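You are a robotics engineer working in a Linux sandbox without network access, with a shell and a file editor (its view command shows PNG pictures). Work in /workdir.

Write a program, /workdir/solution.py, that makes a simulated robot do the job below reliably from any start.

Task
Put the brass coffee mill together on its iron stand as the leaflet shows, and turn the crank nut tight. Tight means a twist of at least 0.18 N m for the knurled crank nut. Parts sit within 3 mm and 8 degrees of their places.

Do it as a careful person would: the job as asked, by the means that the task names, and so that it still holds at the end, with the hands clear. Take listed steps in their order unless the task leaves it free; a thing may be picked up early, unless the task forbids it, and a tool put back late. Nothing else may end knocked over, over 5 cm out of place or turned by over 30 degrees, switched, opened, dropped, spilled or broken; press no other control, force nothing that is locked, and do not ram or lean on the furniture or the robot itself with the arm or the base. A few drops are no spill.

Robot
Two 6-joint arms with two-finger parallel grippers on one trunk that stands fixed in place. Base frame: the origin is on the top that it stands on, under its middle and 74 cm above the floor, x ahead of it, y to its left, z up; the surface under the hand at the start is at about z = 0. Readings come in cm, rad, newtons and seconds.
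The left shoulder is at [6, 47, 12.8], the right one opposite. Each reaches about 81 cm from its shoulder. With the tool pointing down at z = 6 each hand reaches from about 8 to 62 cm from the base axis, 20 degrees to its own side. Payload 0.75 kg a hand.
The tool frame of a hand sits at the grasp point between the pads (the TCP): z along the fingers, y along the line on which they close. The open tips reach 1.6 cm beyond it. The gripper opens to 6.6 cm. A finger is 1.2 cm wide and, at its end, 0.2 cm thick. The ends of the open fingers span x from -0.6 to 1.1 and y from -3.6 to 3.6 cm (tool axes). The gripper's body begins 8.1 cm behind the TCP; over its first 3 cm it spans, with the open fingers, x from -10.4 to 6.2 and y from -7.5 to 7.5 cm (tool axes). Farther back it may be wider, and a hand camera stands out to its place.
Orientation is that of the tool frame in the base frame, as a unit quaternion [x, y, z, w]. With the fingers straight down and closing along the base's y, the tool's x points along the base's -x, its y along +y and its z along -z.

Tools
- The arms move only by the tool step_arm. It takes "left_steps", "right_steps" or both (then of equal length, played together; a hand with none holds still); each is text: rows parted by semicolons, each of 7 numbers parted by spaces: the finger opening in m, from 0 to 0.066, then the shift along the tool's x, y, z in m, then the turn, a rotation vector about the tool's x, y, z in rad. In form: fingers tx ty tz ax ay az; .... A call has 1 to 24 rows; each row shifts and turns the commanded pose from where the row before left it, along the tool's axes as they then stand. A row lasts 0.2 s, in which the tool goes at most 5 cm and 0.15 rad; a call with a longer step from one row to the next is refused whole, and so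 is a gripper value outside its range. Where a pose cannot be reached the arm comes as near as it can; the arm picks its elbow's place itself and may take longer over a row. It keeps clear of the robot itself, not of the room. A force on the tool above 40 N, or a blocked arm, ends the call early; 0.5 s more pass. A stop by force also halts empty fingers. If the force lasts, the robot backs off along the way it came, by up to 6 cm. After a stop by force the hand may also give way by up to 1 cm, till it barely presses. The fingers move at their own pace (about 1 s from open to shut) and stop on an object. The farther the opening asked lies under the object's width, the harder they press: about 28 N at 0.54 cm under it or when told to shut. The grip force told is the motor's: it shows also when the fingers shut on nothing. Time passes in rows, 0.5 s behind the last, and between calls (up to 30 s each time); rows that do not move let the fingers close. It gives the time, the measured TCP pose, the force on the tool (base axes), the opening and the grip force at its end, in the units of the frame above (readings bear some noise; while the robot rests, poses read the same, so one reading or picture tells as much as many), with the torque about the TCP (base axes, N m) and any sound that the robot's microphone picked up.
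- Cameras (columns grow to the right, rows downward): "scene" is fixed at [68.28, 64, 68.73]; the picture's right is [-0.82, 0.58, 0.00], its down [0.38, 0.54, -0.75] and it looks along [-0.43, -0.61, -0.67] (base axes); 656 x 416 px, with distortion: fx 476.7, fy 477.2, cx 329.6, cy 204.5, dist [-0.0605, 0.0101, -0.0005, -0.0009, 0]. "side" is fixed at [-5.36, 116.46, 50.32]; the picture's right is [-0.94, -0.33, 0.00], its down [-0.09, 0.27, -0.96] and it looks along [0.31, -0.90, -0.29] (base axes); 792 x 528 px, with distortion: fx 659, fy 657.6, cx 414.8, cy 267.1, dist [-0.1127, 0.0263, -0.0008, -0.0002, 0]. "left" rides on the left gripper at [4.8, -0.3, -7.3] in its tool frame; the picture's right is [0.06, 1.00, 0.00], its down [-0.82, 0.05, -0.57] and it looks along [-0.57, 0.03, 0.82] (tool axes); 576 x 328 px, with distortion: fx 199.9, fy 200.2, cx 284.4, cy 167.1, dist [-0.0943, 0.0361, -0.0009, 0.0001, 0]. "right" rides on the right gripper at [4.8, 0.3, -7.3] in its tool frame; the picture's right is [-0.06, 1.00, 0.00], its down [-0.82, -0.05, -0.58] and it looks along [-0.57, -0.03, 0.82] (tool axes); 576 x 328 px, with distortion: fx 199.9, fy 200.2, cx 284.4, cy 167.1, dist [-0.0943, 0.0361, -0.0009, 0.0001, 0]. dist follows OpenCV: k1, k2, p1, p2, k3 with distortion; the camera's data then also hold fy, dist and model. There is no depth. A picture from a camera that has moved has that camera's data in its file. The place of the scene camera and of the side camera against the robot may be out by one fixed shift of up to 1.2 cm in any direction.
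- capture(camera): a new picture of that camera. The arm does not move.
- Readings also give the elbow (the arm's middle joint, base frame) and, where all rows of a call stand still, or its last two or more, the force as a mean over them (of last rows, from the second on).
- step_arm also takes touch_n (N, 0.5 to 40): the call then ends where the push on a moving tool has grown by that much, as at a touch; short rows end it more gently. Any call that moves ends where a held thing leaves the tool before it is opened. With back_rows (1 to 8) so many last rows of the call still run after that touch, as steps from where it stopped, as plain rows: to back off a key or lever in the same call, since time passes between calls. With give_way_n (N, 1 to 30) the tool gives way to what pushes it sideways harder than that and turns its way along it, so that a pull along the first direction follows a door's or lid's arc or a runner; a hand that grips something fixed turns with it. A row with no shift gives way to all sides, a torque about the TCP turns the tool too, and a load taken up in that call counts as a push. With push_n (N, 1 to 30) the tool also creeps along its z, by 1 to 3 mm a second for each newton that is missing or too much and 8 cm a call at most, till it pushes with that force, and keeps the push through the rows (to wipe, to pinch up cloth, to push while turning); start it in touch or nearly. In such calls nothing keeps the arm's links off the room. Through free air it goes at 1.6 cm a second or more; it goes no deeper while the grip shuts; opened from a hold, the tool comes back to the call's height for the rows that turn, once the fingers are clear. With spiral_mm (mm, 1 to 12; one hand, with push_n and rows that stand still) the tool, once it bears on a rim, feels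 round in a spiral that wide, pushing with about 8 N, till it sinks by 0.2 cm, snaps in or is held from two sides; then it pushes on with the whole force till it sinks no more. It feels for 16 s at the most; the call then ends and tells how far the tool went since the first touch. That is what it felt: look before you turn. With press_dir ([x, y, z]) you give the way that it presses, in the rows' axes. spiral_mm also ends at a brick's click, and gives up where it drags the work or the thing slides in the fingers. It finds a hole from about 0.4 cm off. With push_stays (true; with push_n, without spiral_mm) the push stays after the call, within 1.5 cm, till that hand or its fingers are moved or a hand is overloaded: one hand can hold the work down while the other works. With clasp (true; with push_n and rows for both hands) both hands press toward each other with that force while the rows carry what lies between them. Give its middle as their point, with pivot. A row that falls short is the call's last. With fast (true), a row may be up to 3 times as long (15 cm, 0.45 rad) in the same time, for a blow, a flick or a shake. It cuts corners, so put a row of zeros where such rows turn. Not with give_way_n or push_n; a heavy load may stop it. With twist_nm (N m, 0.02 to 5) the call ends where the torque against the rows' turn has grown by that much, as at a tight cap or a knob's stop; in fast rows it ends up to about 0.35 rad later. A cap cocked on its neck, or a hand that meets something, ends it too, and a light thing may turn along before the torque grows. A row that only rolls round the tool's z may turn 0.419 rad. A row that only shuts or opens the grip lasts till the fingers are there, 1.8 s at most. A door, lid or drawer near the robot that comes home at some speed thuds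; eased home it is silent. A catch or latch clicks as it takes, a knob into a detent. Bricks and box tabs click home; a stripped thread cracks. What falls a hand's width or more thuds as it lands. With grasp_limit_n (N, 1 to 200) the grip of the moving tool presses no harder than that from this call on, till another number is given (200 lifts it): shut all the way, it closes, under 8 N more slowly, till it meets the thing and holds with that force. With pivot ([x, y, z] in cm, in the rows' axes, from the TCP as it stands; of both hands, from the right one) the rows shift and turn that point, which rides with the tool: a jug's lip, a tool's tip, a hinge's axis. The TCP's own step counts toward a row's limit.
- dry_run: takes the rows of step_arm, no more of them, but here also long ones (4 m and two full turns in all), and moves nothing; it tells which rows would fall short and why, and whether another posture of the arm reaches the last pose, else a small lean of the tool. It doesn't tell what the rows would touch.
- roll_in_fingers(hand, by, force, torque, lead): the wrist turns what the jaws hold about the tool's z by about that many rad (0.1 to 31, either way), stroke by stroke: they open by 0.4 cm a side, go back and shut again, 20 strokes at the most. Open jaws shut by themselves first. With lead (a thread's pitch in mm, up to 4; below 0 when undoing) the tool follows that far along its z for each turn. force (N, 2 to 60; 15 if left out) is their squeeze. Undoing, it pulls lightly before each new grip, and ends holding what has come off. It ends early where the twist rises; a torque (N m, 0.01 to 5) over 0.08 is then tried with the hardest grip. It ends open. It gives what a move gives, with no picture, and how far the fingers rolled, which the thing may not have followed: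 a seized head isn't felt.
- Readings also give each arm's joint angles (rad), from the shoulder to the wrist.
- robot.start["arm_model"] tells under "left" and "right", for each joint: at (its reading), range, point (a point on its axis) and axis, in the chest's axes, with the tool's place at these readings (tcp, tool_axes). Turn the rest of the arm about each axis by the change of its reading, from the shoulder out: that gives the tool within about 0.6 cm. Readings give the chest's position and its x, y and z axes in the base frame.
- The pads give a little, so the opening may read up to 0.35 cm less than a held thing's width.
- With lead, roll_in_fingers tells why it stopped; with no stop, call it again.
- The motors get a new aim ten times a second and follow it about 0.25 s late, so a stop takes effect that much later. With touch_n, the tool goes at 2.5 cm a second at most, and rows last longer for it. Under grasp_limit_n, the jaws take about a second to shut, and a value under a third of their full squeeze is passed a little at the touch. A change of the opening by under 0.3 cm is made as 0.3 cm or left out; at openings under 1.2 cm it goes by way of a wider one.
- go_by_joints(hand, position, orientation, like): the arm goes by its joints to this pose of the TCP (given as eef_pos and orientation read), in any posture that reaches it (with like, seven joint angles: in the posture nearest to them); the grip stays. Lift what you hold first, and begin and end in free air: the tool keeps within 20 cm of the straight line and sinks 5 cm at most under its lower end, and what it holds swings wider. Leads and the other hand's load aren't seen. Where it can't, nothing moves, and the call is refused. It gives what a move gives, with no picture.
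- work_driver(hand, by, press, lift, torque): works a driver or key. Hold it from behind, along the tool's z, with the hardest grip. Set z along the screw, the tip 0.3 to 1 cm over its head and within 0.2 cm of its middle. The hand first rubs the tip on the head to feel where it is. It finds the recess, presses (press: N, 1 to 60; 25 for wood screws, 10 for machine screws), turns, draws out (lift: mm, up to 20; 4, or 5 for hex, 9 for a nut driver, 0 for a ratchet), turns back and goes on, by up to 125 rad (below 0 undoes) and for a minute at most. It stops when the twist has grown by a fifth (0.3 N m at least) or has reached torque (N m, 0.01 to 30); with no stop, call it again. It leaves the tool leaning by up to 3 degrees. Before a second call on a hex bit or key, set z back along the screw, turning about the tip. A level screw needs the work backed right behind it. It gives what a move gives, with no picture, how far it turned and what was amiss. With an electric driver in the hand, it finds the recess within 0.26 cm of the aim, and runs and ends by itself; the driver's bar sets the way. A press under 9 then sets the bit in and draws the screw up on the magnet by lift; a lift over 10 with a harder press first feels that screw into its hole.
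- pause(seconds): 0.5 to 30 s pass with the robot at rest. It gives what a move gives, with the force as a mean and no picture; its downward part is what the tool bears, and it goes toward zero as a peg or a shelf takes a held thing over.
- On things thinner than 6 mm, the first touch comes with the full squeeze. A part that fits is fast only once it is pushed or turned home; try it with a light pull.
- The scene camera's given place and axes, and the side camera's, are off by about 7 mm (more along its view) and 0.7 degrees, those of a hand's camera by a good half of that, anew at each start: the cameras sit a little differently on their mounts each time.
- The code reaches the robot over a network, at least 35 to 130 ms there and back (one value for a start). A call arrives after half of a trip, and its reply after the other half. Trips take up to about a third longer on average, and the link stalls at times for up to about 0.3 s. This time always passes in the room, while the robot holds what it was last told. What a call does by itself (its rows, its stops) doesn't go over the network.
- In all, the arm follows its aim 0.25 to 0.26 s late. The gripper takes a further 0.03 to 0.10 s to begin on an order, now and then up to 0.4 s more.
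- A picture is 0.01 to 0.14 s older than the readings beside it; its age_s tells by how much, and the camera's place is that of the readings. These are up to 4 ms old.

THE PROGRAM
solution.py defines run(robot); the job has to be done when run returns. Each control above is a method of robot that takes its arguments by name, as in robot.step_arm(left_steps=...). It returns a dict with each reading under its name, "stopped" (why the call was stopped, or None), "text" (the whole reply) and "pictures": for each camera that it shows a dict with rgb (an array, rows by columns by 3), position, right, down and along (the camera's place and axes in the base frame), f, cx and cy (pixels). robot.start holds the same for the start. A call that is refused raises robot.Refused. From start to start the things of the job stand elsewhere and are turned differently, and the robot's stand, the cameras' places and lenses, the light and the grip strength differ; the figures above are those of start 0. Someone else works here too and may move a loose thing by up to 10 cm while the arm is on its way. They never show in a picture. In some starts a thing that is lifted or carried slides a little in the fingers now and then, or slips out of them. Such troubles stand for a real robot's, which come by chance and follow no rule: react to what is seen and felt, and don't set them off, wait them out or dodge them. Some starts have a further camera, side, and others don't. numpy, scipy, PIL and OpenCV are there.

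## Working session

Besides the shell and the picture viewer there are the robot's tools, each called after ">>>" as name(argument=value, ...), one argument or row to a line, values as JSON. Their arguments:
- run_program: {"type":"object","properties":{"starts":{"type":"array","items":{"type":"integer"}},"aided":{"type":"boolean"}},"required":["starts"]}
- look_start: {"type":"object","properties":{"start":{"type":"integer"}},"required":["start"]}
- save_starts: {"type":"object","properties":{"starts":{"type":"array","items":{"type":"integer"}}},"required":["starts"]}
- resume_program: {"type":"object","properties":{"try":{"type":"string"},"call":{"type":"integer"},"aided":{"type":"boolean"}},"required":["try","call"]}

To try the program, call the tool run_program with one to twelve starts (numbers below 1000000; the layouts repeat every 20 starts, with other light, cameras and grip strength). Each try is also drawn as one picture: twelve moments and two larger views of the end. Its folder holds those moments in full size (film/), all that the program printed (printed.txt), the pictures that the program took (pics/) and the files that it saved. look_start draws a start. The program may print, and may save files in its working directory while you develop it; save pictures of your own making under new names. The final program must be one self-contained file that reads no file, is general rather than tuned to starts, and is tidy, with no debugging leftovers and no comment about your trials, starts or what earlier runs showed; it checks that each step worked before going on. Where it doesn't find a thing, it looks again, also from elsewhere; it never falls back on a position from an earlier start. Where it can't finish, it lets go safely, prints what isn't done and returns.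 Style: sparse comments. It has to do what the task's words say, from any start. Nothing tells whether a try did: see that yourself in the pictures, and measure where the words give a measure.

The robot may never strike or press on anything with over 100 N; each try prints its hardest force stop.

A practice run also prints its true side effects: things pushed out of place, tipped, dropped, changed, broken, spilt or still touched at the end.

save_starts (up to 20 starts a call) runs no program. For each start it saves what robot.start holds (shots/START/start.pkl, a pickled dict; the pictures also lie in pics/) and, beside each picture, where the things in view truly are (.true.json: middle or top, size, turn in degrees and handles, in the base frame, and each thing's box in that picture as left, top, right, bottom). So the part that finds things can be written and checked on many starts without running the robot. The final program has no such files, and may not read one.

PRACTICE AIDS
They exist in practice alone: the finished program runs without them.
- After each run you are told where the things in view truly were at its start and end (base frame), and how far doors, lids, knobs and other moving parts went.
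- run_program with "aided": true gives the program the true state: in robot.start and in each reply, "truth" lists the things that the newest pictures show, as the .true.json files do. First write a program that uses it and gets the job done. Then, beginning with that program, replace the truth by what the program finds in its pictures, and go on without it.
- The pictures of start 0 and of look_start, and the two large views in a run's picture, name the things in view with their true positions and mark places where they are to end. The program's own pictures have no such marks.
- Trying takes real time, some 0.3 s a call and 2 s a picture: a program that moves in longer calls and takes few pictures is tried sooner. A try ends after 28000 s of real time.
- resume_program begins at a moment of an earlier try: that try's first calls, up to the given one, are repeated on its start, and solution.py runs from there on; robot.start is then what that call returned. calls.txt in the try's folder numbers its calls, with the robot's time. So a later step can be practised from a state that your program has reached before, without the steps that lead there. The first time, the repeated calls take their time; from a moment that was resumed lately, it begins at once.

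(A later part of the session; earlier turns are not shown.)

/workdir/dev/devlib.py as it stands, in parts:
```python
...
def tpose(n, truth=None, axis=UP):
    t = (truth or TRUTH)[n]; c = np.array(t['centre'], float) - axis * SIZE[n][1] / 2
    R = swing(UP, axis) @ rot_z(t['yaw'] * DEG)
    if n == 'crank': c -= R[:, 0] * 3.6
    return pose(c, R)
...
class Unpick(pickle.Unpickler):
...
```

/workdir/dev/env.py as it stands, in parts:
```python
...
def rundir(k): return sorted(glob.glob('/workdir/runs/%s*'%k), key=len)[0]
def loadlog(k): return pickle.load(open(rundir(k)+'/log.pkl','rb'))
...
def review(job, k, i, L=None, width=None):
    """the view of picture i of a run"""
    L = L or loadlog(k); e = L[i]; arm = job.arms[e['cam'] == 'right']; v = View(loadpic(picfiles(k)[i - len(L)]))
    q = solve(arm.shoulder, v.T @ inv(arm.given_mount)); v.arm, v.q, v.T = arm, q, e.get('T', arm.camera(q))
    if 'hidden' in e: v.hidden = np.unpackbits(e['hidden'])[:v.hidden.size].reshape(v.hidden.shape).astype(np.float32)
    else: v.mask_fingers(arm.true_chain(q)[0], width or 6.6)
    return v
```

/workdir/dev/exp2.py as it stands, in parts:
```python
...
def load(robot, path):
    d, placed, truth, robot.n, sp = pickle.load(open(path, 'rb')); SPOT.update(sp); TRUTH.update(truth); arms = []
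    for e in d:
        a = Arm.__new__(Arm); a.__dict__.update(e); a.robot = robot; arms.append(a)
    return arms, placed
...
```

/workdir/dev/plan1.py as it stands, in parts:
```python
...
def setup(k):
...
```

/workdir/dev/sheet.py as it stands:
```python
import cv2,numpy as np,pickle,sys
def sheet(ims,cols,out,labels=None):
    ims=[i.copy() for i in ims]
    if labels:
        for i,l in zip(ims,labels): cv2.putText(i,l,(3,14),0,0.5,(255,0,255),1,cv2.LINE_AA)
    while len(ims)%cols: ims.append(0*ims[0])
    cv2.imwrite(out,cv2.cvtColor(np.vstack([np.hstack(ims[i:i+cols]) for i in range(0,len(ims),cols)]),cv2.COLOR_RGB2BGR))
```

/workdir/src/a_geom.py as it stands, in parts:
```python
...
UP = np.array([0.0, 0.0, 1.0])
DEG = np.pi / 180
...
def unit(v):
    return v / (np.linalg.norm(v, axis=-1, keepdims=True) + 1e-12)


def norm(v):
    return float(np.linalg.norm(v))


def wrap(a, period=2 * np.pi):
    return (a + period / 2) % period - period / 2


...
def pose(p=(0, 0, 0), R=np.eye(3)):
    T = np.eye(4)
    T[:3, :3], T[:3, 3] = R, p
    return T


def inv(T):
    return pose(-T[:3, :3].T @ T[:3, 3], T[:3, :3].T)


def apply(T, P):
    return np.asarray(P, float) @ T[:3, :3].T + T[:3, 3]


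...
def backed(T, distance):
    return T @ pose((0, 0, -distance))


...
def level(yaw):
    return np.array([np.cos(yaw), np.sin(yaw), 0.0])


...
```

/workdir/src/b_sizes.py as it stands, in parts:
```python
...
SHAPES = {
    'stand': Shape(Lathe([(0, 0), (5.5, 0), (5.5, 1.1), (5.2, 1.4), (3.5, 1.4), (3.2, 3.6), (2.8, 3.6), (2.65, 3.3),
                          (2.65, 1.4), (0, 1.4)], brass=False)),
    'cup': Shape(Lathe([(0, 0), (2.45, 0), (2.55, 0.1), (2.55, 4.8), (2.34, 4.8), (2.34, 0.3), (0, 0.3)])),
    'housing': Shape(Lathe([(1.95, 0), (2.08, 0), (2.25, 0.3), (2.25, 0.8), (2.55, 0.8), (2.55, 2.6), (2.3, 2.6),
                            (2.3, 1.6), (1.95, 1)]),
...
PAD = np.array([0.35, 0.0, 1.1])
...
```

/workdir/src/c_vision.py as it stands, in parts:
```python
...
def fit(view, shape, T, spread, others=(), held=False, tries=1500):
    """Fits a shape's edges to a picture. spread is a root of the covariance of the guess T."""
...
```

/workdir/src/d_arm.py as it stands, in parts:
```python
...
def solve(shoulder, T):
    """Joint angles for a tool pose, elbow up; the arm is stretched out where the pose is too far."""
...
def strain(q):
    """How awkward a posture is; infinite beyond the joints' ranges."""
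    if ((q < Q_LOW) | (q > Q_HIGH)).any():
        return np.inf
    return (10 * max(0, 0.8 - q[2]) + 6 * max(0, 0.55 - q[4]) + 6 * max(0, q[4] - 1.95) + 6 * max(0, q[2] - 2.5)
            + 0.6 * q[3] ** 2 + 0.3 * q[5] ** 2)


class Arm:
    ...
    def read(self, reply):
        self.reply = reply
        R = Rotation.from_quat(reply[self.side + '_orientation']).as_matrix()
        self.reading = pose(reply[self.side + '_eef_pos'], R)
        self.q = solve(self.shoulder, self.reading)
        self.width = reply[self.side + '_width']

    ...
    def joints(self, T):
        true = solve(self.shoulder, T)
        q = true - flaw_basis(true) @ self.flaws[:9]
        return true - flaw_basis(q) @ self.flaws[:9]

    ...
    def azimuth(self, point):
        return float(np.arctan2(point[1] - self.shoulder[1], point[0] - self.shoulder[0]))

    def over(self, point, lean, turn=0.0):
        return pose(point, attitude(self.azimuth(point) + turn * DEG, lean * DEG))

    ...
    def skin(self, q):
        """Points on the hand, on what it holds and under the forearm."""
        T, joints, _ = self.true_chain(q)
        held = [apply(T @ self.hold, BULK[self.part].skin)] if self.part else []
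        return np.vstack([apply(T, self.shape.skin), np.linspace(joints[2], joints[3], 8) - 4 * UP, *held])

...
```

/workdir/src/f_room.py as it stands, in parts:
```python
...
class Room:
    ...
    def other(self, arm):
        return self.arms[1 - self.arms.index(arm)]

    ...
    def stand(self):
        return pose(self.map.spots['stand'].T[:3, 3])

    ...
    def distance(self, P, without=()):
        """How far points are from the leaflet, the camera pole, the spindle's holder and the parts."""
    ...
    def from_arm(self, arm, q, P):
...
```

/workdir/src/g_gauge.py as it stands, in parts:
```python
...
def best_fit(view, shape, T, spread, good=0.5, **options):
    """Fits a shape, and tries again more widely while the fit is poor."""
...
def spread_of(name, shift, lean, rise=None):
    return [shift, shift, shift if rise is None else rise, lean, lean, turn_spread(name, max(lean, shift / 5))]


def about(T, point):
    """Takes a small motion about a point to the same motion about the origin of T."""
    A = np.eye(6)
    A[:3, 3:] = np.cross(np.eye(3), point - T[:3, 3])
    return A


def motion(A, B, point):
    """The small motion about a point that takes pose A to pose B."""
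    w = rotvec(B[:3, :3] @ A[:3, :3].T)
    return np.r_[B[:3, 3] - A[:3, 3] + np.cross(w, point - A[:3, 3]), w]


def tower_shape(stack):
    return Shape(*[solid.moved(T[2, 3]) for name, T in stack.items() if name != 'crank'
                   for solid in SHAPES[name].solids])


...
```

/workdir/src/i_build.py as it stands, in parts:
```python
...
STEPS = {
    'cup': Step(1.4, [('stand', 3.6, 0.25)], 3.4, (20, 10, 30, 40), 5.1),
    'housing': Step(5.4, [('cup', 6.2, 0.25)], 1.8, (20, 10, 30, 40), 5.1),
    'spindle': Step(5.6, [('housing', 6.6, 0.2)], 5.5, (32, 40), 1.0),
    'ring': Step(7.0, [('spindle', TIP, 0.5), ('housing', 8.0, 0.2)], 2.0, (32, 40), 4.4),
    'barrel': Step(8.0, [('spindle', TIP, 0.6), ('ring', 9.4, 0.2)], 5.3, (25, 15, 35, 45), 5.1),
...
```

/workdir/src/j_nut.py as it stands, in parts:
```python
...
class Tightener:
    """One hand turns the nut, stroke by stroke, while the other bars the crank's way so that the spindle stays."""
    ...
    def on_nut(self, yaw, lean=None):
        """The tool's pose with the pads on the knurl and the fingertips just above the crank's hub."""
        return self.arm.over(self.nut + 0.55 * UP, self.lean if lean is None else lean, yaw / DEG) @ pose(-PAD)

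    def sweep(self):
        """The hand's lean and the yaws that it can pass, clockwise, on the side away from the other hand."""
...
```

View /workdir/runs/028_start0/film.png

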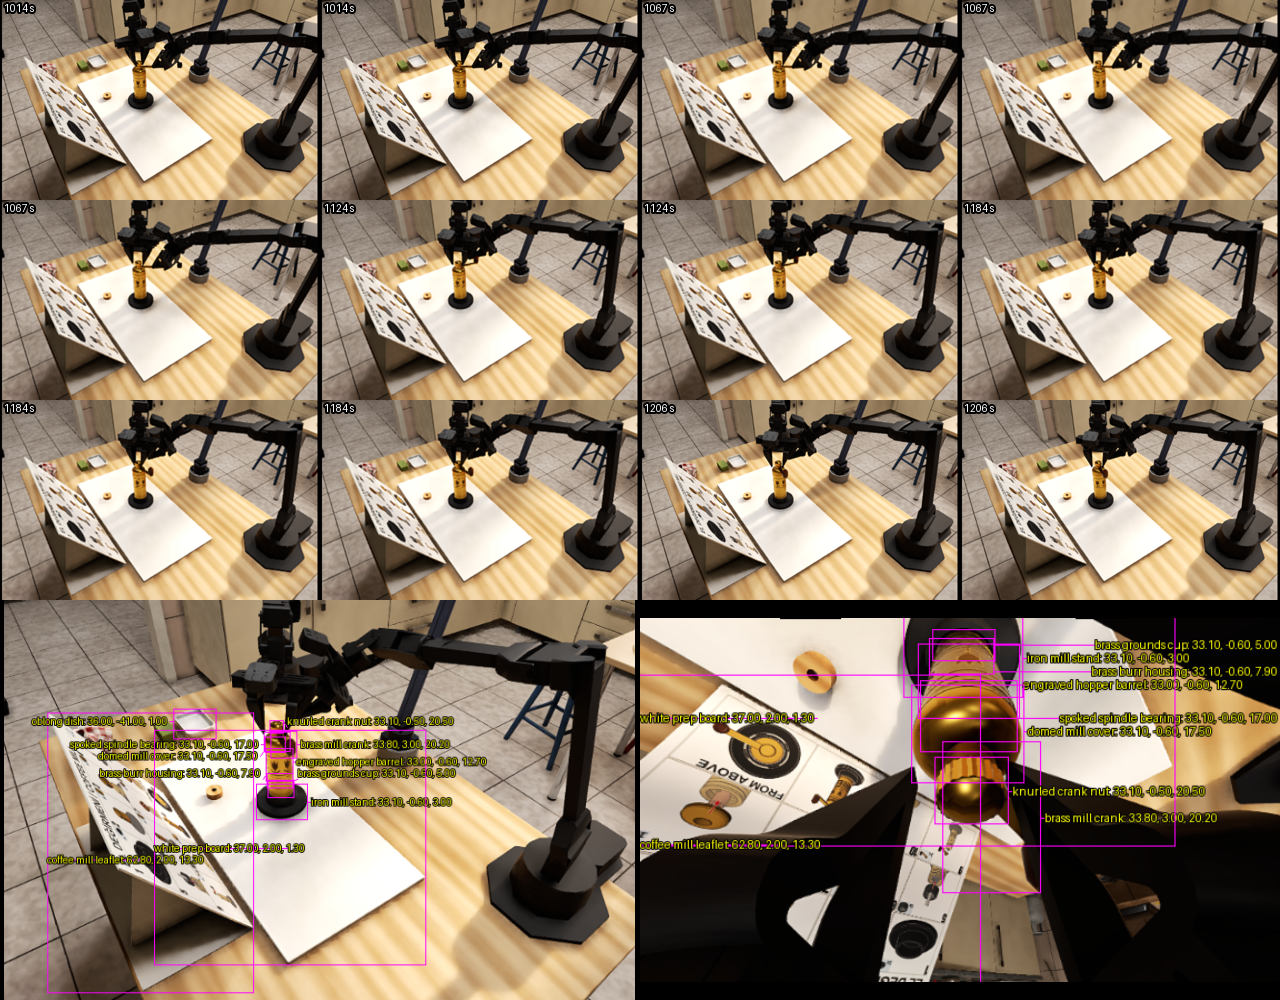

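```bash
cd /workdir && cat > dev/t15.py <<'EOF'
exec(open('/workdir/dev/env.py').read())
for k in ('022_start0', '022_start3', '022_start19'):
    L = loadlog(k); M = pickle.load(open(rundir(k) + '/moves.pkl', 'rb'))
    c0 = int(glob.glob(rundir(k) + '/state_tighten*')[0].split('_')[-1][:-4])
    es = [e for e in L if e['call'] >= c0 - 3]
    s = np.array(es[0]['truth']['stand']['centre'])
    print(k, 'stand', s, es[-1]['truth']['stand']['centre'])
    print('  nut off mm', ' '.join('%d,%d' % tuple(np.round(10 * (np.array(e['truth']['nut']['centre']) - e['truth']['stand']['centre'])[:2])) for e in es))
    for e in (es[0], es[-1]): print('  ', {n: tuple(np.round(10 * (np.array(t['centre']) - e['truth']['stand']['centre'])[:2]).astype(int).tolist()) for n, t in e['truth'].items() if n not in ('crank', 'stand')})
    w = [m['width'] for m in M if m['n'] > c0 and m['opening'] == 0 and m['width'] > 1.5 and m['width'] < 2.8]
    print('  widths', collections.Counter(w).most_common())
EOF
python3 dev/t15.py; python3 - <<'EOF'
import pickle
for k in range(20):
    s=pickle.load(open('/workdir/shots/%d/start.pkl'%k,'rb'))
    if k==0: print([x for x in s])
EOF
grep -h "grip_force\|grip force" -r runs/022_start19/printed.txt | head -3
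```

```text
022_start0 stand [33.1 -0.6  3. ] [33.1, -0.6, 3.0]
  nut off mm 5,1 5,1 5,1 5,1 3,1 2,1 2,1 1,1 1,1 1,1 1,1 1,2 1,2 0,2 0,2 0,1 0,2 0,1 1,1 0,1 0,1 0,2 0,2 0,2 0,1 -1,2 -1,1 0,1 0,1 -1,1 -1,1 -1,1 -1,1 -1,1 -1,0 -1,1 -1,1 -2,1 -1,-1 -1,-1 -2,-2 -2,-2 -2,-2 0,-1 0,-2 -1,-2 -1,-2 0,-2 -1,-2 -1,-2
   {'cup': (1, 0), 'housing': (1, 1), 'spindle': (3, 1), 'ring': (2, 1), 'barrel': (3, 1), 'bearing': (4, 1), 'cover': (4, 1), 'nut': (5, 1)}
   {'cup': (-1, -1), 'housing': (-1, -2), 'spindle': (-1, -2), 'ring': (0, -2), 'barrel': (-1, -2), 'bearing': (-1, -2), 'cover': (-1, -2), 'nut': (-1, -2)}
  widths [(2.33, 77), (2.48, 48), (2.51, 18), (2.36, 13), (2.45, 11), (2.42, 10), (2.39, 6), (2.26, 1)]
022_start3 stand [29. -3.  3.] [29.0, -3.0, 3.0]
  nut off mm -1,0 -1,0 -1,0 -1,0 -1,0 -2,1 -2,3 -2,3 -3,1 -3,1 -3,1 -3,1 -3,1 -3,1 -3,1 -3,1 -3,0 -3,0 -3,0 -3,1 -3,1 -4,0 -4,1 -4,0 -4,0
   {'cup': (0, 0), 'housing': (0, 0), 'spindle': (-1, 0), 'ring': (-1, -1), 'barrel': (-1, 0), 'bearing': (-1, 0), 'cover': (-1, 0), 'nut': (-1, 0)}
   {'cup': (-1, -1), 'housing': (-1, -1), 'spindle': (-2, 0), 'ring': (-2, -1), 'barrel': (-3, 0), 'bearing': (-3, 0), 'cover': (-3, -1), 'nut': (-4, 0)}
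  widths [(2.32, 62), (2.43, 9), (2.36, 4), (2.47, 1)]
022_start19 stand [28.2  5.   3. ] [28.2, 5.0, 3.0]
  nut off mm 0,-2 0,-2 0,-2 0,-2 0,-1 -1,0 -1,0 -1,-1 -1,-2 -1,-2 -1,-1 -1,-2 -1,0 -1,-1 0,-1 0,-1 -1,-2 0,-1 -1,-2 -1,-1 -1,0 0,-1 1,-1 0,-1 -1,-1
   {'cup': (1, -1), 'housing': (0, 0), 'spindle': (0, -1), 'ring': (0, 0), 'barrel': (0, -1), 'bearing': (0, -1), 'cover': (0, -1), 'nut': (0, -2)}
   {'cup': (1, -1), 'housing': (0, 0), 'spindle': (-1, -1), 'ring': (0, -1), 'barrel': (0, 0), 'bearing': (-1, -1), 'cover': (-1, -1), 'nut': (-1, -1)}
  widths [(2.33, 18), (2.31, 10), (2.41, 6), (2.4, 4), (2.32, 4), (2.34, 4), (2.49, 4), (2.42, 3), (2.43, 2), (2.48, 2), (2.39, 1), (2.45, 1), (2.46, 1)]
['stopped', 'text', 't', 'left_eef_pos', 'left_orientation', 'left_contact_force', 'left_wrist_torque', 'left_width', 'left_grip_force', 'left_joint angles', 'left_elbow', 'right_eef_pos', 'right_orientation', 'right_contact_force', 'right_wrist_torque', 'right_width', 'right_grip_force', 'right_joint angles', 'right_elbow', 'chest position', 'chest axes', 'pictures', 'arm_model']
```

```bash
cd /workdir && (python3 dev/plan1.py 0 1 2 3 4 5 6 7 8 9 > /tmp/p1.txt 2>&1 & python3 dev/plan1.py 10 11 12 13 14 15 16 17 18 19 > /tmp/p2.txt 2>&1; wait); cat /tmp/p1.txt /tmp/p2.txt | cut -c1-260
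```

```text
0 cup:L20 c0 hou:L20 c0 spi:R32 c0 rin:R32 c1 P bar:R25 c0 bea:L20 c0 cov:R15 c0 cra:R15 c0 +1 nut:L20 c1 sweep r l12 0.4 -1.1 cost 2.9 rows 444 cpu 3
1 cup:L20 c0 hou:L20 c0 spi:R32 c0 rin:R32 c0 bar:L25 c0 bea:L20 c0 cov:R25 c1 cra:R25 c1 +1 nut:L20 c1 sweep l l8 1.1 -0.4 cost 1.6 rows 392 cpu 3
2 cup:L20 c0 hou:L20 c0 spi:R32 c0 rin:R32 c1 bar:R25 c0 bea:L40 c3 cov:R15 c0 cra:R15 c0 +0 nut:R10 c0 sweep r l0 0.4 -2.1 cost 2.0 rows 408 cpu 3
3 cup:R20 c0 P hou:L20 c0 spi:R32 c0 rin:L32 c0 bar:R25 c0 bea:L20 c0 cov:R15 c0 cra:R15 c0 +0 nut:R10 c2 sweep r l0 0.4 -2.1 cost 2.6 rows 398 cpu 4
4 cup:L20 c0 hou:L10 c1 spi:L32 c0 rin:R32 c1 bar:L25 c0 bea:L20 c0 cov:R15 c0 cra:R15 c2 +0 nut:R10 c0 sweep l l0 2.1 -0.4 cost 3.5 rows 406 cpu 4
5 cup:L20 c0 hou:R20 c0 spi:R32 c0 rin:R32 c1 bar:R25 c0 bea:L20 c0 cov:R15 c0 cra:R15 c0 +0 nut:L20 c1 (way 1.4) sweep r l0 0.4 -2.1 cost 2.6 rows 425 cpu 4
6 cup:R20 c0 P hou:L20 c0 spi:R32 c0 rin:R32 c1 bar:R25 c0 bea:L20 c1 cov:R15 c0 cra:R15 c0 +0 nut:R10 c0 sweep r l0 0.4 -2.1 cost 3.2 rows 404 cpu 4
7 cup:L20 c0 hou:L20 c0 spi:R32 c0 rin:R32 c1 bar:R35 c1 bea:L40 c3 cov:R15 c0 cra:R15 c0 +1 nut:L30 c3 sweep r l0 0.4 -2.1 cost 2.0 rows 403 cpu 4
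8 cup:L20 c0 hou:R20 c0 P spi:R32 c0 rin:R32 c1 bar:R35 c1 bea:L40 c3 cov:R15 c0 cra:R15 c0 +0 nut:R10 c0 sweep r l0 0.4 -2.1 cost 2.0 rows 419 cpu 4
9 cup:L20 c0 hou:L20 c0 spi:R32 c0 rin:L32 c0 bar:R35 c1 bea:L30 c2 cov:R15 c0 cra:R15 c0 +2 nut:L30 c2 sweep r l4 0.4 -1.3 cost 3.3 rows 418 cpu 4
10 cup:L20 c0 hou:R20 c0 P spi:R32 c1 rin:R32 c1 bar:R25 c0 bea:L30 c1 cov:R5 c1 cra:R15 c1 +1 nut:R10 c0 sweep r l0 0.4 -2.1 cost 13.5 rows 430 cpu 4
11 cup:R20 c0 P hou:L10 c1 spi:L32 c0 rin:L32 c1 bar:L25 c0 bea:L20 c1 cov:R35 c6 cra:R15 c1 +0 nut:L10 c0 sweep l l0 2.1 -0.4 cost 5.0 rows 415 cpu 3
12 cup:L20 c0 hou:L20 c0 spi:R32 c0 rin:L32 c1 bar:R25 c0 bea:L20 c0 cov:R15 c0 cra:R15 c0 +0 nut:R10 c0 sweep r l0 0.4 -2.1 cost 3.0 rows 405 cpu 4
13 cup:L20 c0 hou:L20 c0 spi:R32 c0 rin:R32 c1 bar:R25 c0 bea:L40 c3 cov:R15 c0 cra:R35 c7 +0 nut:R20 c1 sweep r l0 0.4 -2.1 cost 2.0 rows 396 cpu 4
14 cup:L20 c0 hou:L20 c0 spi:L32 c0 rin:R32 c2 bar:R25 c0 bea:L30 c2 cov:R15 c0 cra:R15 c1 +1 nut:R10 c0 sweep r l0 0.4 -2.1 cost 17.6 rows 414 cpu 4
15 cup:L20 c0 hou:L20 c0 spi:R32 c0 rin:L32 c0 bar:L35 c2 bea:L30 c2 cov:R15 c0 cra:R15 c5 +0 nut:L30 c2 sweep r l0 0.4 -2.1 cost 2.1 rows 415 cpu 4
16 cup:R20 c0 P hou:L20 c0 spi:R32 c1 rin:R32 c2 bar:R25 c0 bea:L20 c1 cov:R35 c11 cra:R15 c0 +0 nut:R10 c0 (noway) sweep r l0 0.4 -2.1 cost 3.3 rows 439 cpu 5
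17 cup:L20 c0 hou:L20 c0 spi:L32 c0 rin:L32 c1 bar:L25 c0 bea:L20 c0 cov:R15 c0 cra:R15 c0 +2 nut:R20 c1 sweep l l0 2.1 -0.4 cost 2.6 rows 381 cpu 4
18 cup:L20 c0 hou:L20 c0 spi:R32 c0 rin:L32 c0 bar:R25 c0 bea:L20 c0 cov:R15 c0 cra:R15 c1 +0 nut:R10 c0 sweep r l0 0.4 -2.1 cost 2.6 rows 410 cpu 4
19 cup:L20 c1 hou:L20 c1 spi:L32 c0 rin:R32 c0 bar:L25 c0 bea:L20 c0 cov:R35 c3 cra:R25 c5 +0 nut:L10 c0 sweep l l0 2.1 -0.4 cost 2.8 rows 422 cpu 3
```

```bash
cd /workdir && cat > dev/t16.py <<'EOF'
exec(open('/workdir/dev/env.py').read())
def offsets(view, tower, stack):
    names = [n for n in stack if n not in ('spindle', 'ring', 'crank')]
    tower = best_fit(view, tower_shape(stack), tower, spread_of('stand', 0.4, 0.01, 0.25), 0.42).T
    size = 6 + 3 * len(names); H, g = np.zeros((size, size)), np.zeros(size); sc = []
    H[3:6, 3:6] += np.eye(3) / 0.008 ** 2; g[3:6] += np.cross(tower[:3, 2], UP) / 0.008 ** 2; H[:3, :3] += np.eye(3)
    chain_ = np.zeros((3, size))
    for k, n in enumerate(names):
        own = 6 + 3 * k + np.arange(3); H[own, own] += (0.1 if k else 0.001) ** -2; chain_ = chain_.copy(); chain_[:, own] = np.eye(3)
        T = tower @ pose(stack[n][2, 3] * UP)
        f = fit(view, SHAPES[n], T, np.array(spread_of(n, 0.12, 0.01, 0.06)), others=[(SHAPES[m], tower @ pose(stack[m][2, 3] * UP)) for m in names if m != n]); sc.append(f.score)
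        J = np.zeros((6, size)); J[:, :6] = about(T, tower[:3, 3]); J[:3] += chain_
        W = np.linalg.inv(np.linalg.inv(f.info / 3 + 1e-4 * np.eye(6)) + np.diag([0.02] * 3 + [0.002] * 3) ** 2)
        H += J.T @ W @ J; g += J.T @ W @ motion(T, f.T, T[:3, 3])
    x = np.linalg.solve(H, g); C = chain_ @ np.linalg.inv(H) @ chain_.T
    return chain_ @ x, C, sc, names[-1]
for k in sys.argv[1:]:
    L = loadlog(k); cps = sorted((int(p.split('_')[-1][:-4]), p.split('state_')[1].split('_')[0]) for p in glob.glob(rundir(k) + '/state_*'))
    for (c0, name), (c1, _) in zip(cps, cps[1:]):
        if name not in ('bearing', 'cover', 'crank', 'nut'): continue
        job = Unpick(open(rundir(k) + '/state_%s_%d.pkl' % (name, c0), 'rb')).load()[0]; room = job.room
        idx = [i for i, e in enumerate(L) if c0 < e['call'] < c1 and len(e['fits']) == 3][:2]
        for i in idx:
            v = review(room, k, i, L); e = L[i]
            off, C, sc, top = offsets(v, e['fits'][0]['T'], room.stack)
            tr = np.array(e['truth'][top]['centre']) - e['truth']['stand']['centre']; ray = unit((room.stand[:3, 3] - v.T[:3, 3]) * [1, 1, 0]); ac = np.cross(UP, ray)
            print(k, name, i, 'eye', (v.T[:3, 3] - room.stand[:3, 3]).round(0), 'across %.2f true %.2f sd %.2f | along %.2f true %.2f sd %.2f' % (off @ ac, tr @ ac, np.sqrt(ac @ C @ ac), off @ ray, tr @ ray, np.sqrt(ray @ C @ ray)), (np.array(sc) * 100).astype(int))
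EOF
sed -i 's/arm = job.arms\[e/arm = job.arms[e/' dev/env.py; python3 dev/t16.py 022_start0 022_start3 022_start19 2>&1 | tail -40
```

```text
022_start0 bearing 106 eye [-6.  9. 31.] across -0.05 true -0.11 sd 0.07 | along 0.10 true 0.17 sd 0.08 [68 53 36 37]
022_start0 bearing 107 eye [-14. -14.  23.] across -0.09 true -0.14 sd 0.07 | along 0.01 true -0.14 sd 0.12 [69 46 51 65]
022_start0 cover 123 eye [-5. -9. 30.] across -0.14 true -0.19 sd 0.10 | along -0.10 true -0.12 sd 0.11 [72 49 43 39 10]
022_start0 cover 124 eye [-15.  14.  24.] across -0.02 true -0.08 sd 0.08 | along 0.02 true 0.21 sd 0.14 [69 64 65 72 56]
022_start0 crank 141 eye [-8. -5. 30.] across -0.11 true -0.28 sd 0.08 | along -0.13 true 0.06 sd 0.10 [70 47 46 63 59 47]
022_start0 crank 142 eye [-12.  20.  23.] across 0.02 true 0.07 sd 0.09 | along -0.01 true 0.27 sd 0.17 [73 57 56 64 51 57]
022_start0 nut 172 eye [-6. 10. 29.] across 0.08 true 0.25 sd 0.09 | along -0.12 true 0.17 sd 0.11 [72 59 51 65 48 47]
022_start0 nut 173 eye [-14. -14.  23.] across -0.15 true -0.21 sd 0.09 | along 0.01 true 0.21 sd 0.16 [67 57 58 68 52 56]
022_start3 bearing 88 eye [-5. 10. 31.] across -0.08 true -0.14 sd 0.07 | along -0.02 true 0.04 sd 0.08 [72 53 40 41]
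022_start3 bearing 89 eye [-10. -17.  23.] across 0.02 true 0.04 sd 0.07 | along -0.02 true -0.14 sd 0.12 [67 64 68 68]
022_start3 cover 105 eye [-5. -9. 29.] across 0.02 true -0.10 sd 0.09 | along -0.38 true -0.17 sd 0.10 [78 55 50 47 16]
022_start3 cover 106 eye [-9. 18. 23.] across -0.11 true -0.09 sd 0.08 | along -0.03 true 0.18 sd 0.14 [72 60 66 71 61]
022_start3 crank 125 eye [-8. -6. 29.] across 0.01 true 0.06 sd 0.08 | along -0.07 true -0.08 sd 0.10 [81 61 58 74 78 66]
022_start3 crank 126 eye [-10.  21.  23.] across -0.11 true -0.09 sd 0.09 | along -0.07 true -0.04 sd 0.17 [74 60 55 62 55 62]
022_start3 nut 147 eye [-5. -9. 30.] across 0.04 true 0.08 sd 0.09 | along -0.16 true -0.05 sd 0.10 [79 55 53 73 57 55]
022_start3 nut 148 eye [-10.  21.  23.] across -0.11 true -0.09 sd 0.09 | along -0.05 true -0.04 sd 0.17 [73 59 48 59 58 55]
022_start19 bearing 99 eye [-5.  9. 30.] across 0.01 true 0.09 sd 0.07 | along 0.01 true 0.05 sd 0.08 [72 69 44 31]
022_start19 bearing 100 eye [ -8. -19.  23.] across -0.03 true -0.09 sd 0.07 | along 0.00 true 0.04 sd 0.13 [63 50 46 64]
022_start19 cover 124 eye [ -5. -12.  28.] across -0.09 true -0.13 sd 0.10 | along 0.02 true -0.05 sd 0.15 [77  0 48 67 33]
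022_start19 cover 125 eye [-13.  14.  25.] across -0.04 true 0.00 sd 0.08 | along -0.06 true 0.14 sd 0.13 [73 61 69 76 64]
022_start19 crank 142 eye [  0. -12.  28.] across -0.06 true -0.10 sd 0.18 | along 0.00 true -0.00 sd 0.20 [ 0  0  1 13 33 44]
022_start19 crank 143 eye [-9. 17. 23.] across 0.04 true 0.09 sd 0.08 | along -0.04 true 0.05 sd 0.16 [73 65 64 69 55 51]
022_start19 nut 159 eye [-5.  8. 30.] across -0.00 true 0.08 sd 0.09 | along -0.16 true 0.05 sd 0.10 [68 53 57 67 46 36]
022_start19 nut 160 eye [ -9. -19.  24.] across -0.03 true -0.09 sd 0.09 | along 0.02 true 0.04 sd 0.17 [64 50 49 66 55 40]
```

```bash
cd /workdir && cat > dev/t17.py <<'EOF'
exec(open('/workdir/dev/env.py').read())
for k in sys.argv[1:]:
    L = loadlog(k); out = []
    for l in open(rundir(k) + '/printed.txt'):
        p = l.split()
        if len(p) > 2 and p[1] == 'sight':
            e = [e for e in L if e['call'] == int(p[0][1:-1])][0]; n = p[2]; T = e['fits'][0]['T']
            if n in e['truth']: out.append('%s %.2f' % (n[:3], (T[:3, 3] - tpose(n, e['truth'], T[:3, 2])[:3, 3])[2]))
    print(k, ' '.join(out))
EOF
python3 dev/t17.py 022_start0 022_start3 022_start19 022_start14; grep -n -A14 "CHECKPOINT nut" runs/022_start3/printed.txt | cut -c1-200 | head -24
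```

```text
022_start0 cup 0.19 cup 0.13 hou 0.03 hou 0.07 spi 0.11 spi 0.18 rin 0.10 rin 0.20 bar 0.17 bar 0.24 bea 0.08 bea 0.11 cov 0.05 cov 0.06 cra 0.16 cra 0.20 nut -0.06 nut 0.09 nut 0.00
022_start3 cup -0.00 cup 0.02 hou 0.07 hou 0.06 spi 0.10 spi 0.16 rin -0.13 rin -0.06 bar 0.18 bar 0.21 bea 0.16 bea 0.19 cov 0.02 cov 0.07 cra 0.09 cra 0.14 nut -0.48 nut -0.36 nut 0.03 nut 0.11 nut -0.23
022_start19 cup -0.41 cup 0.05 hou 0.09 hou 0.13 spi 0.14 spi 0.14 rin -0.01 rin 0.10 bar 0.14 bar 0.17 bea 0.19 bea 0.23 cov 0.10 cov 0.15 cra 0.06 cra 0.21 nut 0.02 nut 0.10 nut -0.21
022_start14 cup 0.00 cup -0.02 hou 0.11 hou 0.11 spi 0.09 spi 0.11 rin 0.05 rin 0.11 bar 0.05 bar 0.07 bea 0.21 bea 0.21 cov 0.06 cov 0.12 cov 0.11 cov 0.12 cov 0.11 cov 0.11 cov 0.14 cov 0.11 cov 0.12 cov 0.12 cov 0.18 cov 0.14 cra 0.60 cra 0.54 cra -0.55
116:[565] CHECKPOINT nut t 508 cpu 81
117-[565] grip nut right lean 10 cost 13.7 [ 0.84  0.53  1.49  0.15  1.21 -2.1 ]
118-[568] sight nut [-0.85 -0.49  0.07] tilt 5 score 0.77 like 0.37
119-[570] sight nut [-0.02  0.05  0.11] tilt 2 score 0.68 like 0.28
120-[581] grasp miss [-0.1   0.04  0.26]
121-Setback: the nut is not where it was
122-[584] setback
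123-[588] map nut 0.43 e0.9
124-[590] map nut 0.57 e0.8
125:[590] CHECKPOINT nut t 542 cpu 84
126-[592] map nut 0.65 e0.8
127-[592] grip nut right lean 10 cost 1.6 [ 0.93  0.44  1.63 -0.18  1.02  1.26]
128-[594] sight nut [ 0.04 -0.12  0.03] tilt 0 score 0.79 like 0.39
129-[596] sight nut [ 0.02 -0.01  0.08] tilt 0 score 0.76 like 0.36
130-[600] grasp miss [-0.01 -0.06 -0.17]
131-[603] held nut 2.51 [-0.08 -0.01  0.05] tilt 0 score 0.68 | true [35.5, -12.3, 5.9] t1 y-58
132-[606] gauge nut crank [-2.   -3.63  2.4 ] t1.1 true [-1.98 -3.66  2.47] t1/6 [[75, 75, 63], [60, 64, 48]] 
133-[609] gauge nut crank [-0.22 -0.03  2.27] t0.1 true [-0.3  -0.05  2.37] t1/6 [[64, 48, 71], [59, 64, 51]] 
134-[614] gauge nut crank [-0.03  0.03  0.53] t0.8 true [-0.2   0.03  0.57] t1/6 [[66, 66, 67], [61, 67, 61]] 
135-[624] lowered to 19.05 of 19.00
136-[626] gauge nut crank [-0.04 -0.01 -0.22] t1.3 true [-0.02 -0.02 -0.14] t0/6 [[68, 71, 69], [61, 66, 50]] 
137-[630] gauge nut crank [-0.05 -0.04  0.12] t1.9 true [-0.13 -0.1   0.07] t0/6 [[71, 76, 76], [61, 65, 67]] 
138-[630] CHECKPOINT tighten t 579 cpu 87
139-[630] sweep right 0 0.42000000000000004 -2.1
```

```bash
cd /workdir && cat > dev/t18.py <<'EOF'
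__name__ = 'x'
exec(open('/workdir/dev/plan1.py').read())
for k in map(int, sys.argv[1:]):
    job = setup(k); room = job.room
    for n, st in STEPS.items(): room.stack[n] = pose((0, 0, st.seat)); room.map.spots.pop(n)
    for side in (0, 1):
        t = Tightener(job.scout); t.arm = arm = room.arms[side]; t.lean, t.yaws = t.sweep(); arm.opening = 4.0
        post, axis = room.other(arm), apply(room.stand, 19.4 * UP); post.opening = 0
        swept = np.vstack([arm.skin(arm.joints(t.on_nut(yaw))) for yaw in t.yaws]); out = []
        for turn, lean in itertools.product((90, 75, 105, 60, 120, 45, 30), (48, 55, 40, 62)):
            way = arm.azimuth(axis) - np.sign(arm.shoulder[1]) * turn * DEG; point = axis + 7.3 * level(way)
            T = post.over(point, lean, wrap(way + np.pi - post.azimuth(point)) / 2 / DEG) @ pose((-PAD[0], 0, 0))
            free = min(room.distance(post.skin(post.joints(backed(T, d)))).min() for d in (0, 2, 4)); gap_ = room.from_arm(post, post.joints(T), swept).min()
            out.append((strain(post.joints(T)) + abs(turn - 90) / 30 + abs(lean - 48) / 10 + 2 * (max(0, 2 - gap_) + 5 * max(0, 1.5 - free)), turn, lean, gap_, free, post.joints(T)))
        print(k, arm.side, axis.round(0), 'board', room.board[:2, 3], 'lean', t.lean, '%.1f %.1f' % (t.yaws[0], t.yaws[-1]), 'far %.0f' % norm((axis - arm.shoulder)[:2]))
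        for o in sorted(out, key=lambda o: o[0])[:2]: print('    %.1f turn %d lean %d gap %.1f free %.1f' % o[:5], o[5])
EOF
python3 dev/t18.py 10 14 11 0 16
```

```text
10 left [24. -8. 21.] board [27. -8.] lean 25 0.8 -0.4 far 58
    2.4 turn 45 lean 48 gap 1.8 free 3.5 [ 1.16 -0.46  2.3  -0.06  0.46  0.08]
    2.7 turn 30 lean 48 gap 1.9 free 3.5 [ 1.   -0.44  2.29  0.36  0.49 -0.47]
10 right [24. -8. 21.] board [27. -8.] lean 0 0.4 -2.1 far 43
    2.9 turn 75 lean 48 gap 1.0 free 3.5 [-1.45  0.11  1.72  0.59  0.6  -0.8 ]
    3.3 turn 90 lean 48 gap 0.6 free 1.5 [-1.52  0.19  1.62  0.7   0.73 -1.01]
14 left [19. -9. 21.] board [22. -3.] lean 20 0.7 -0.4 far 57
    2.6 turn 60 lean 55 gap 2.1 free 3.5 [ 1.59 -0.51  2.4  -0.93  0.56  1.18]
    2.8 turn 75 lean 48 gap 1.3 free 3.5 [ 1.66 -0.39  2.25 -0.8   0.76  1.17]
14 right [19. -9. 21.] board [22. -3.] lean 0 0.4 -2.1 far 40
    5.6 turn 60 lean 48 gap 0.4 free 1.4 [-1.52  0.08  1.76  0.55  0.57 -0.74]
    6.7 turn 60 lean 55 gap 0.7 free 1.4 [-1.53  0.05  1.86  0.84  0.44 -1.03]
11 left [17.  2. 21.] board [22.  2.] lean 0 2.1 -0.4 far 46
    5.0 turn 60 lean 48 gap 0.2 free 2.2 [ 1.59 -0.11  1.99 -0.67  0.59  0.92]
    5.9 turn 60 lean 55 gap 0.5 free 2.4 [ 1.61 -0.14  2.08 -0.97  0.5   1.22]
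11 right [17.  2. 21.] board [22.  2.] lean 0 0.4 -2.1 far 51
    4.2 turn 75 lean 48 gap 0.6 free 2.9 [-1.69 -0.17  2.05  0.81  0.74 -1.18]
    4.4 turn 75 lean 55 gap 1.1 free 3.4 [-1.72 -0.18  2.13  1.06  0.7  -1.43]
0 left [33. -1. 21.] board [37.  2.] lean 16 1.0 -0.4 far 55
    2.7 turn 75 lean 48 gap 1.2 free 3.5 [ 1.15 -0.08  1.95 -0.37  0.47  0.48]
    3.5 turn 90 lean 55 gap 1.3 free 3.5 [ 1.27 -0.05  1.99 -0.92  0.46  1.13]
0 right [33. -1. 21.] board [37.  2.] lean 12 0.4 -1.1 far 54
    2.9 turn 90 lean 55 gap 1.6 free 3.5 [-1.27 -0.02  1.95  0.9   0.46 -1.11]
    3.0 turn 90 lean 48 gap 0.7 free 3.5 [-1.25  0.01  1.85  0.6   0.57 -0.81]
16 left [21. -6. 21.] board [27. -8.] lean 16 0.8 -0.4 far 55
    2.6 turn 75 lean 48 gap 1.3 free 3.5 [ 1.55 -0.31  2.18 -0.76  0.68  1.08]
    3.2 turn 90 lean 48 gap 0.9 free 3.6 [ 1.63 -0.21  2.09 -0.84  0.81  1.27]
16 right [21. -6. 21.] board [27. -8.] lean 0 0.4 -2.1 far 44
    3.3 turn 75 lean 48 gap 0.9 free 1.9 [-1.53  0.06  1.79  0.67  0.64 -0.94]
    3.4 turn 75 lean 55 gap 1.4 free 1.9 [-1.55  0.04  1.88  0.96  0.55 -1.22]
```

```bash
cd /workdir && for k in 0 3 19 14; do grep -B2 "CHECKPOINT" runs/022_start$k/printed.txt | grep gauge | awk '{$1=""; $2=""; print}' | cut -c1-75 | tr -s ' ' | awk '{k=$1; l[k]=$0} END {for (k in l) print l[k]}' | sed 's/\[\[.*//' | paste -sd'|' ; echo; done | cut -c1-700
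```

```text
 barrel ring [-0.09 0.02 0.15] t3.4 true [0.06 0.1 0.01] t0/0 | spindle housing [0.05 0.08 0.15] t0.5 true [ 0.02 0.15 -0.05] t0/0 | nut crank [-0.04 -0.08 0.14] t2.5 true [-0.05 -0.05 0.17] t1/7 | ring housing [0.07 0.02 0.04] t0.6 true [0.1 0.09 0. ] t0/0 | bearing barrel [0.06 0. 0.11] t0.9 true [-0.01 -0.01 0. ] t1/0 | crank spindle [ 0. -0.01 -0.07] t6.8 true [-0.04 -0.07 -0.16] t7/1 | cup stand [ 0.06 0.06 -0.07] t0.5 true [0.01 0.12 0. ] t0/0 | cover bearing [ 0.07 0.01 -0.12] t1.4 true [ 0.01 -0.12 0.05] t1/1 | housing cup [ 0.12 -0.08 -0.03] t0.4 true [ 0.11 -0.01 0. ] t0/0 

 barrel ring [-0.12 0.02 0.04] t0.1 true [-0.01 -0. -0. ] t0/0 | spindle housing [0.04 0.1 0.15] t0.6 true [ 0.04 0.16 -0.05] t0/0 | nut crank [-0.05 -0.04 0.12] t1.9 true [-0.13 -0.1 0.07] t0/6 | ring housing [ 0.02 -0.1 0.12] t0.8 true [ 0.11 -0.09 0. ] t0/0 | bearing barrel [ 0.02 -0.05 0.07] t0.6 true [ 0.07 -0.11 0.1 ] t1/0 | crank spindle [ 0.03 -0.02 -0.12] t6.3 true [-0.04 -0.01 -0.1 ] t6/0 | cup stand [-0.02 0.09 -0.12] t1.0 true [0.02 0.04 0. ] t0/0 | cover bearing [-0.04 -0.06 0.18] t0.2 true [-0.09 0.11 0.05] t1/1 | housing cup [ 0.03 -0.05 -0.12] t0.1 true [-0.01 0.1 0. ] t0/0 

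 barrel ring [ 0.11 -0.09 0.14] t0.3 true [ 0.12 -0.08 0. ] t0/0 | spindle housing [ 0.04 -0.01 0.01] t0.6 true [-0.04 -0.05 -0.05] t0/0 | nut crank [-0.09 0.09 0.13] t2.5 true [-0.16 0.03 0.13] t1/6 | ring housing [-0.04 -0.01 0.06] t1.0 true [-0. 0.08 0. ] t0/0 | bearing barrel [ 0.06 -0.09 -0.12] t0.3 true [ 0.02 -0.01 0. ] t0/0 | crank spindle [-0.04 -0.01 -0.04] t6.5 true [ 0.07 -0.02 -0.21] t7/1 | cup stand [ 0.04 -0.05 -0.03] t0.2 true [0.1 0.01 0. ] t0/0 | cover bearing [ 0.05 -0.01 0.05] t0.3 true [-0. 0.1 -0.05] t0/0 | housing cup [ 0.11 -0.14 -0. ] t0.4 true [ 0.11 -0.11 0. ] t0/0 

 barrel ring [-0.04 0.03 0.02] t0.4 true [-0. -0.02 0. ] t0/0 | spindle housing [-0.02 0.03 0.15] t0.7 true [-0. 0.08 -0.05] t0/0 | ring housing [-0.08 -0.06 0.05] t0.7 true [ 0. -0.02 0. ] t0/0 | bearing barrel [-0.07 -0.01 0.06] t0.5 true [-0.04 0.02 0. ] t0/0 | cup stand [-0.07 0.02 0. ] t0.2 true [-0.1 -0.01 0. ] t0/0 | cover bearing [-0.04 -0.02 0.37] t1.1 true [-0.09 0.13 0.45] t1/0 | housing cup [-0.03 -0.04 -0.13] t0.4 true [ 0. -0. 0.] t0/0 
```

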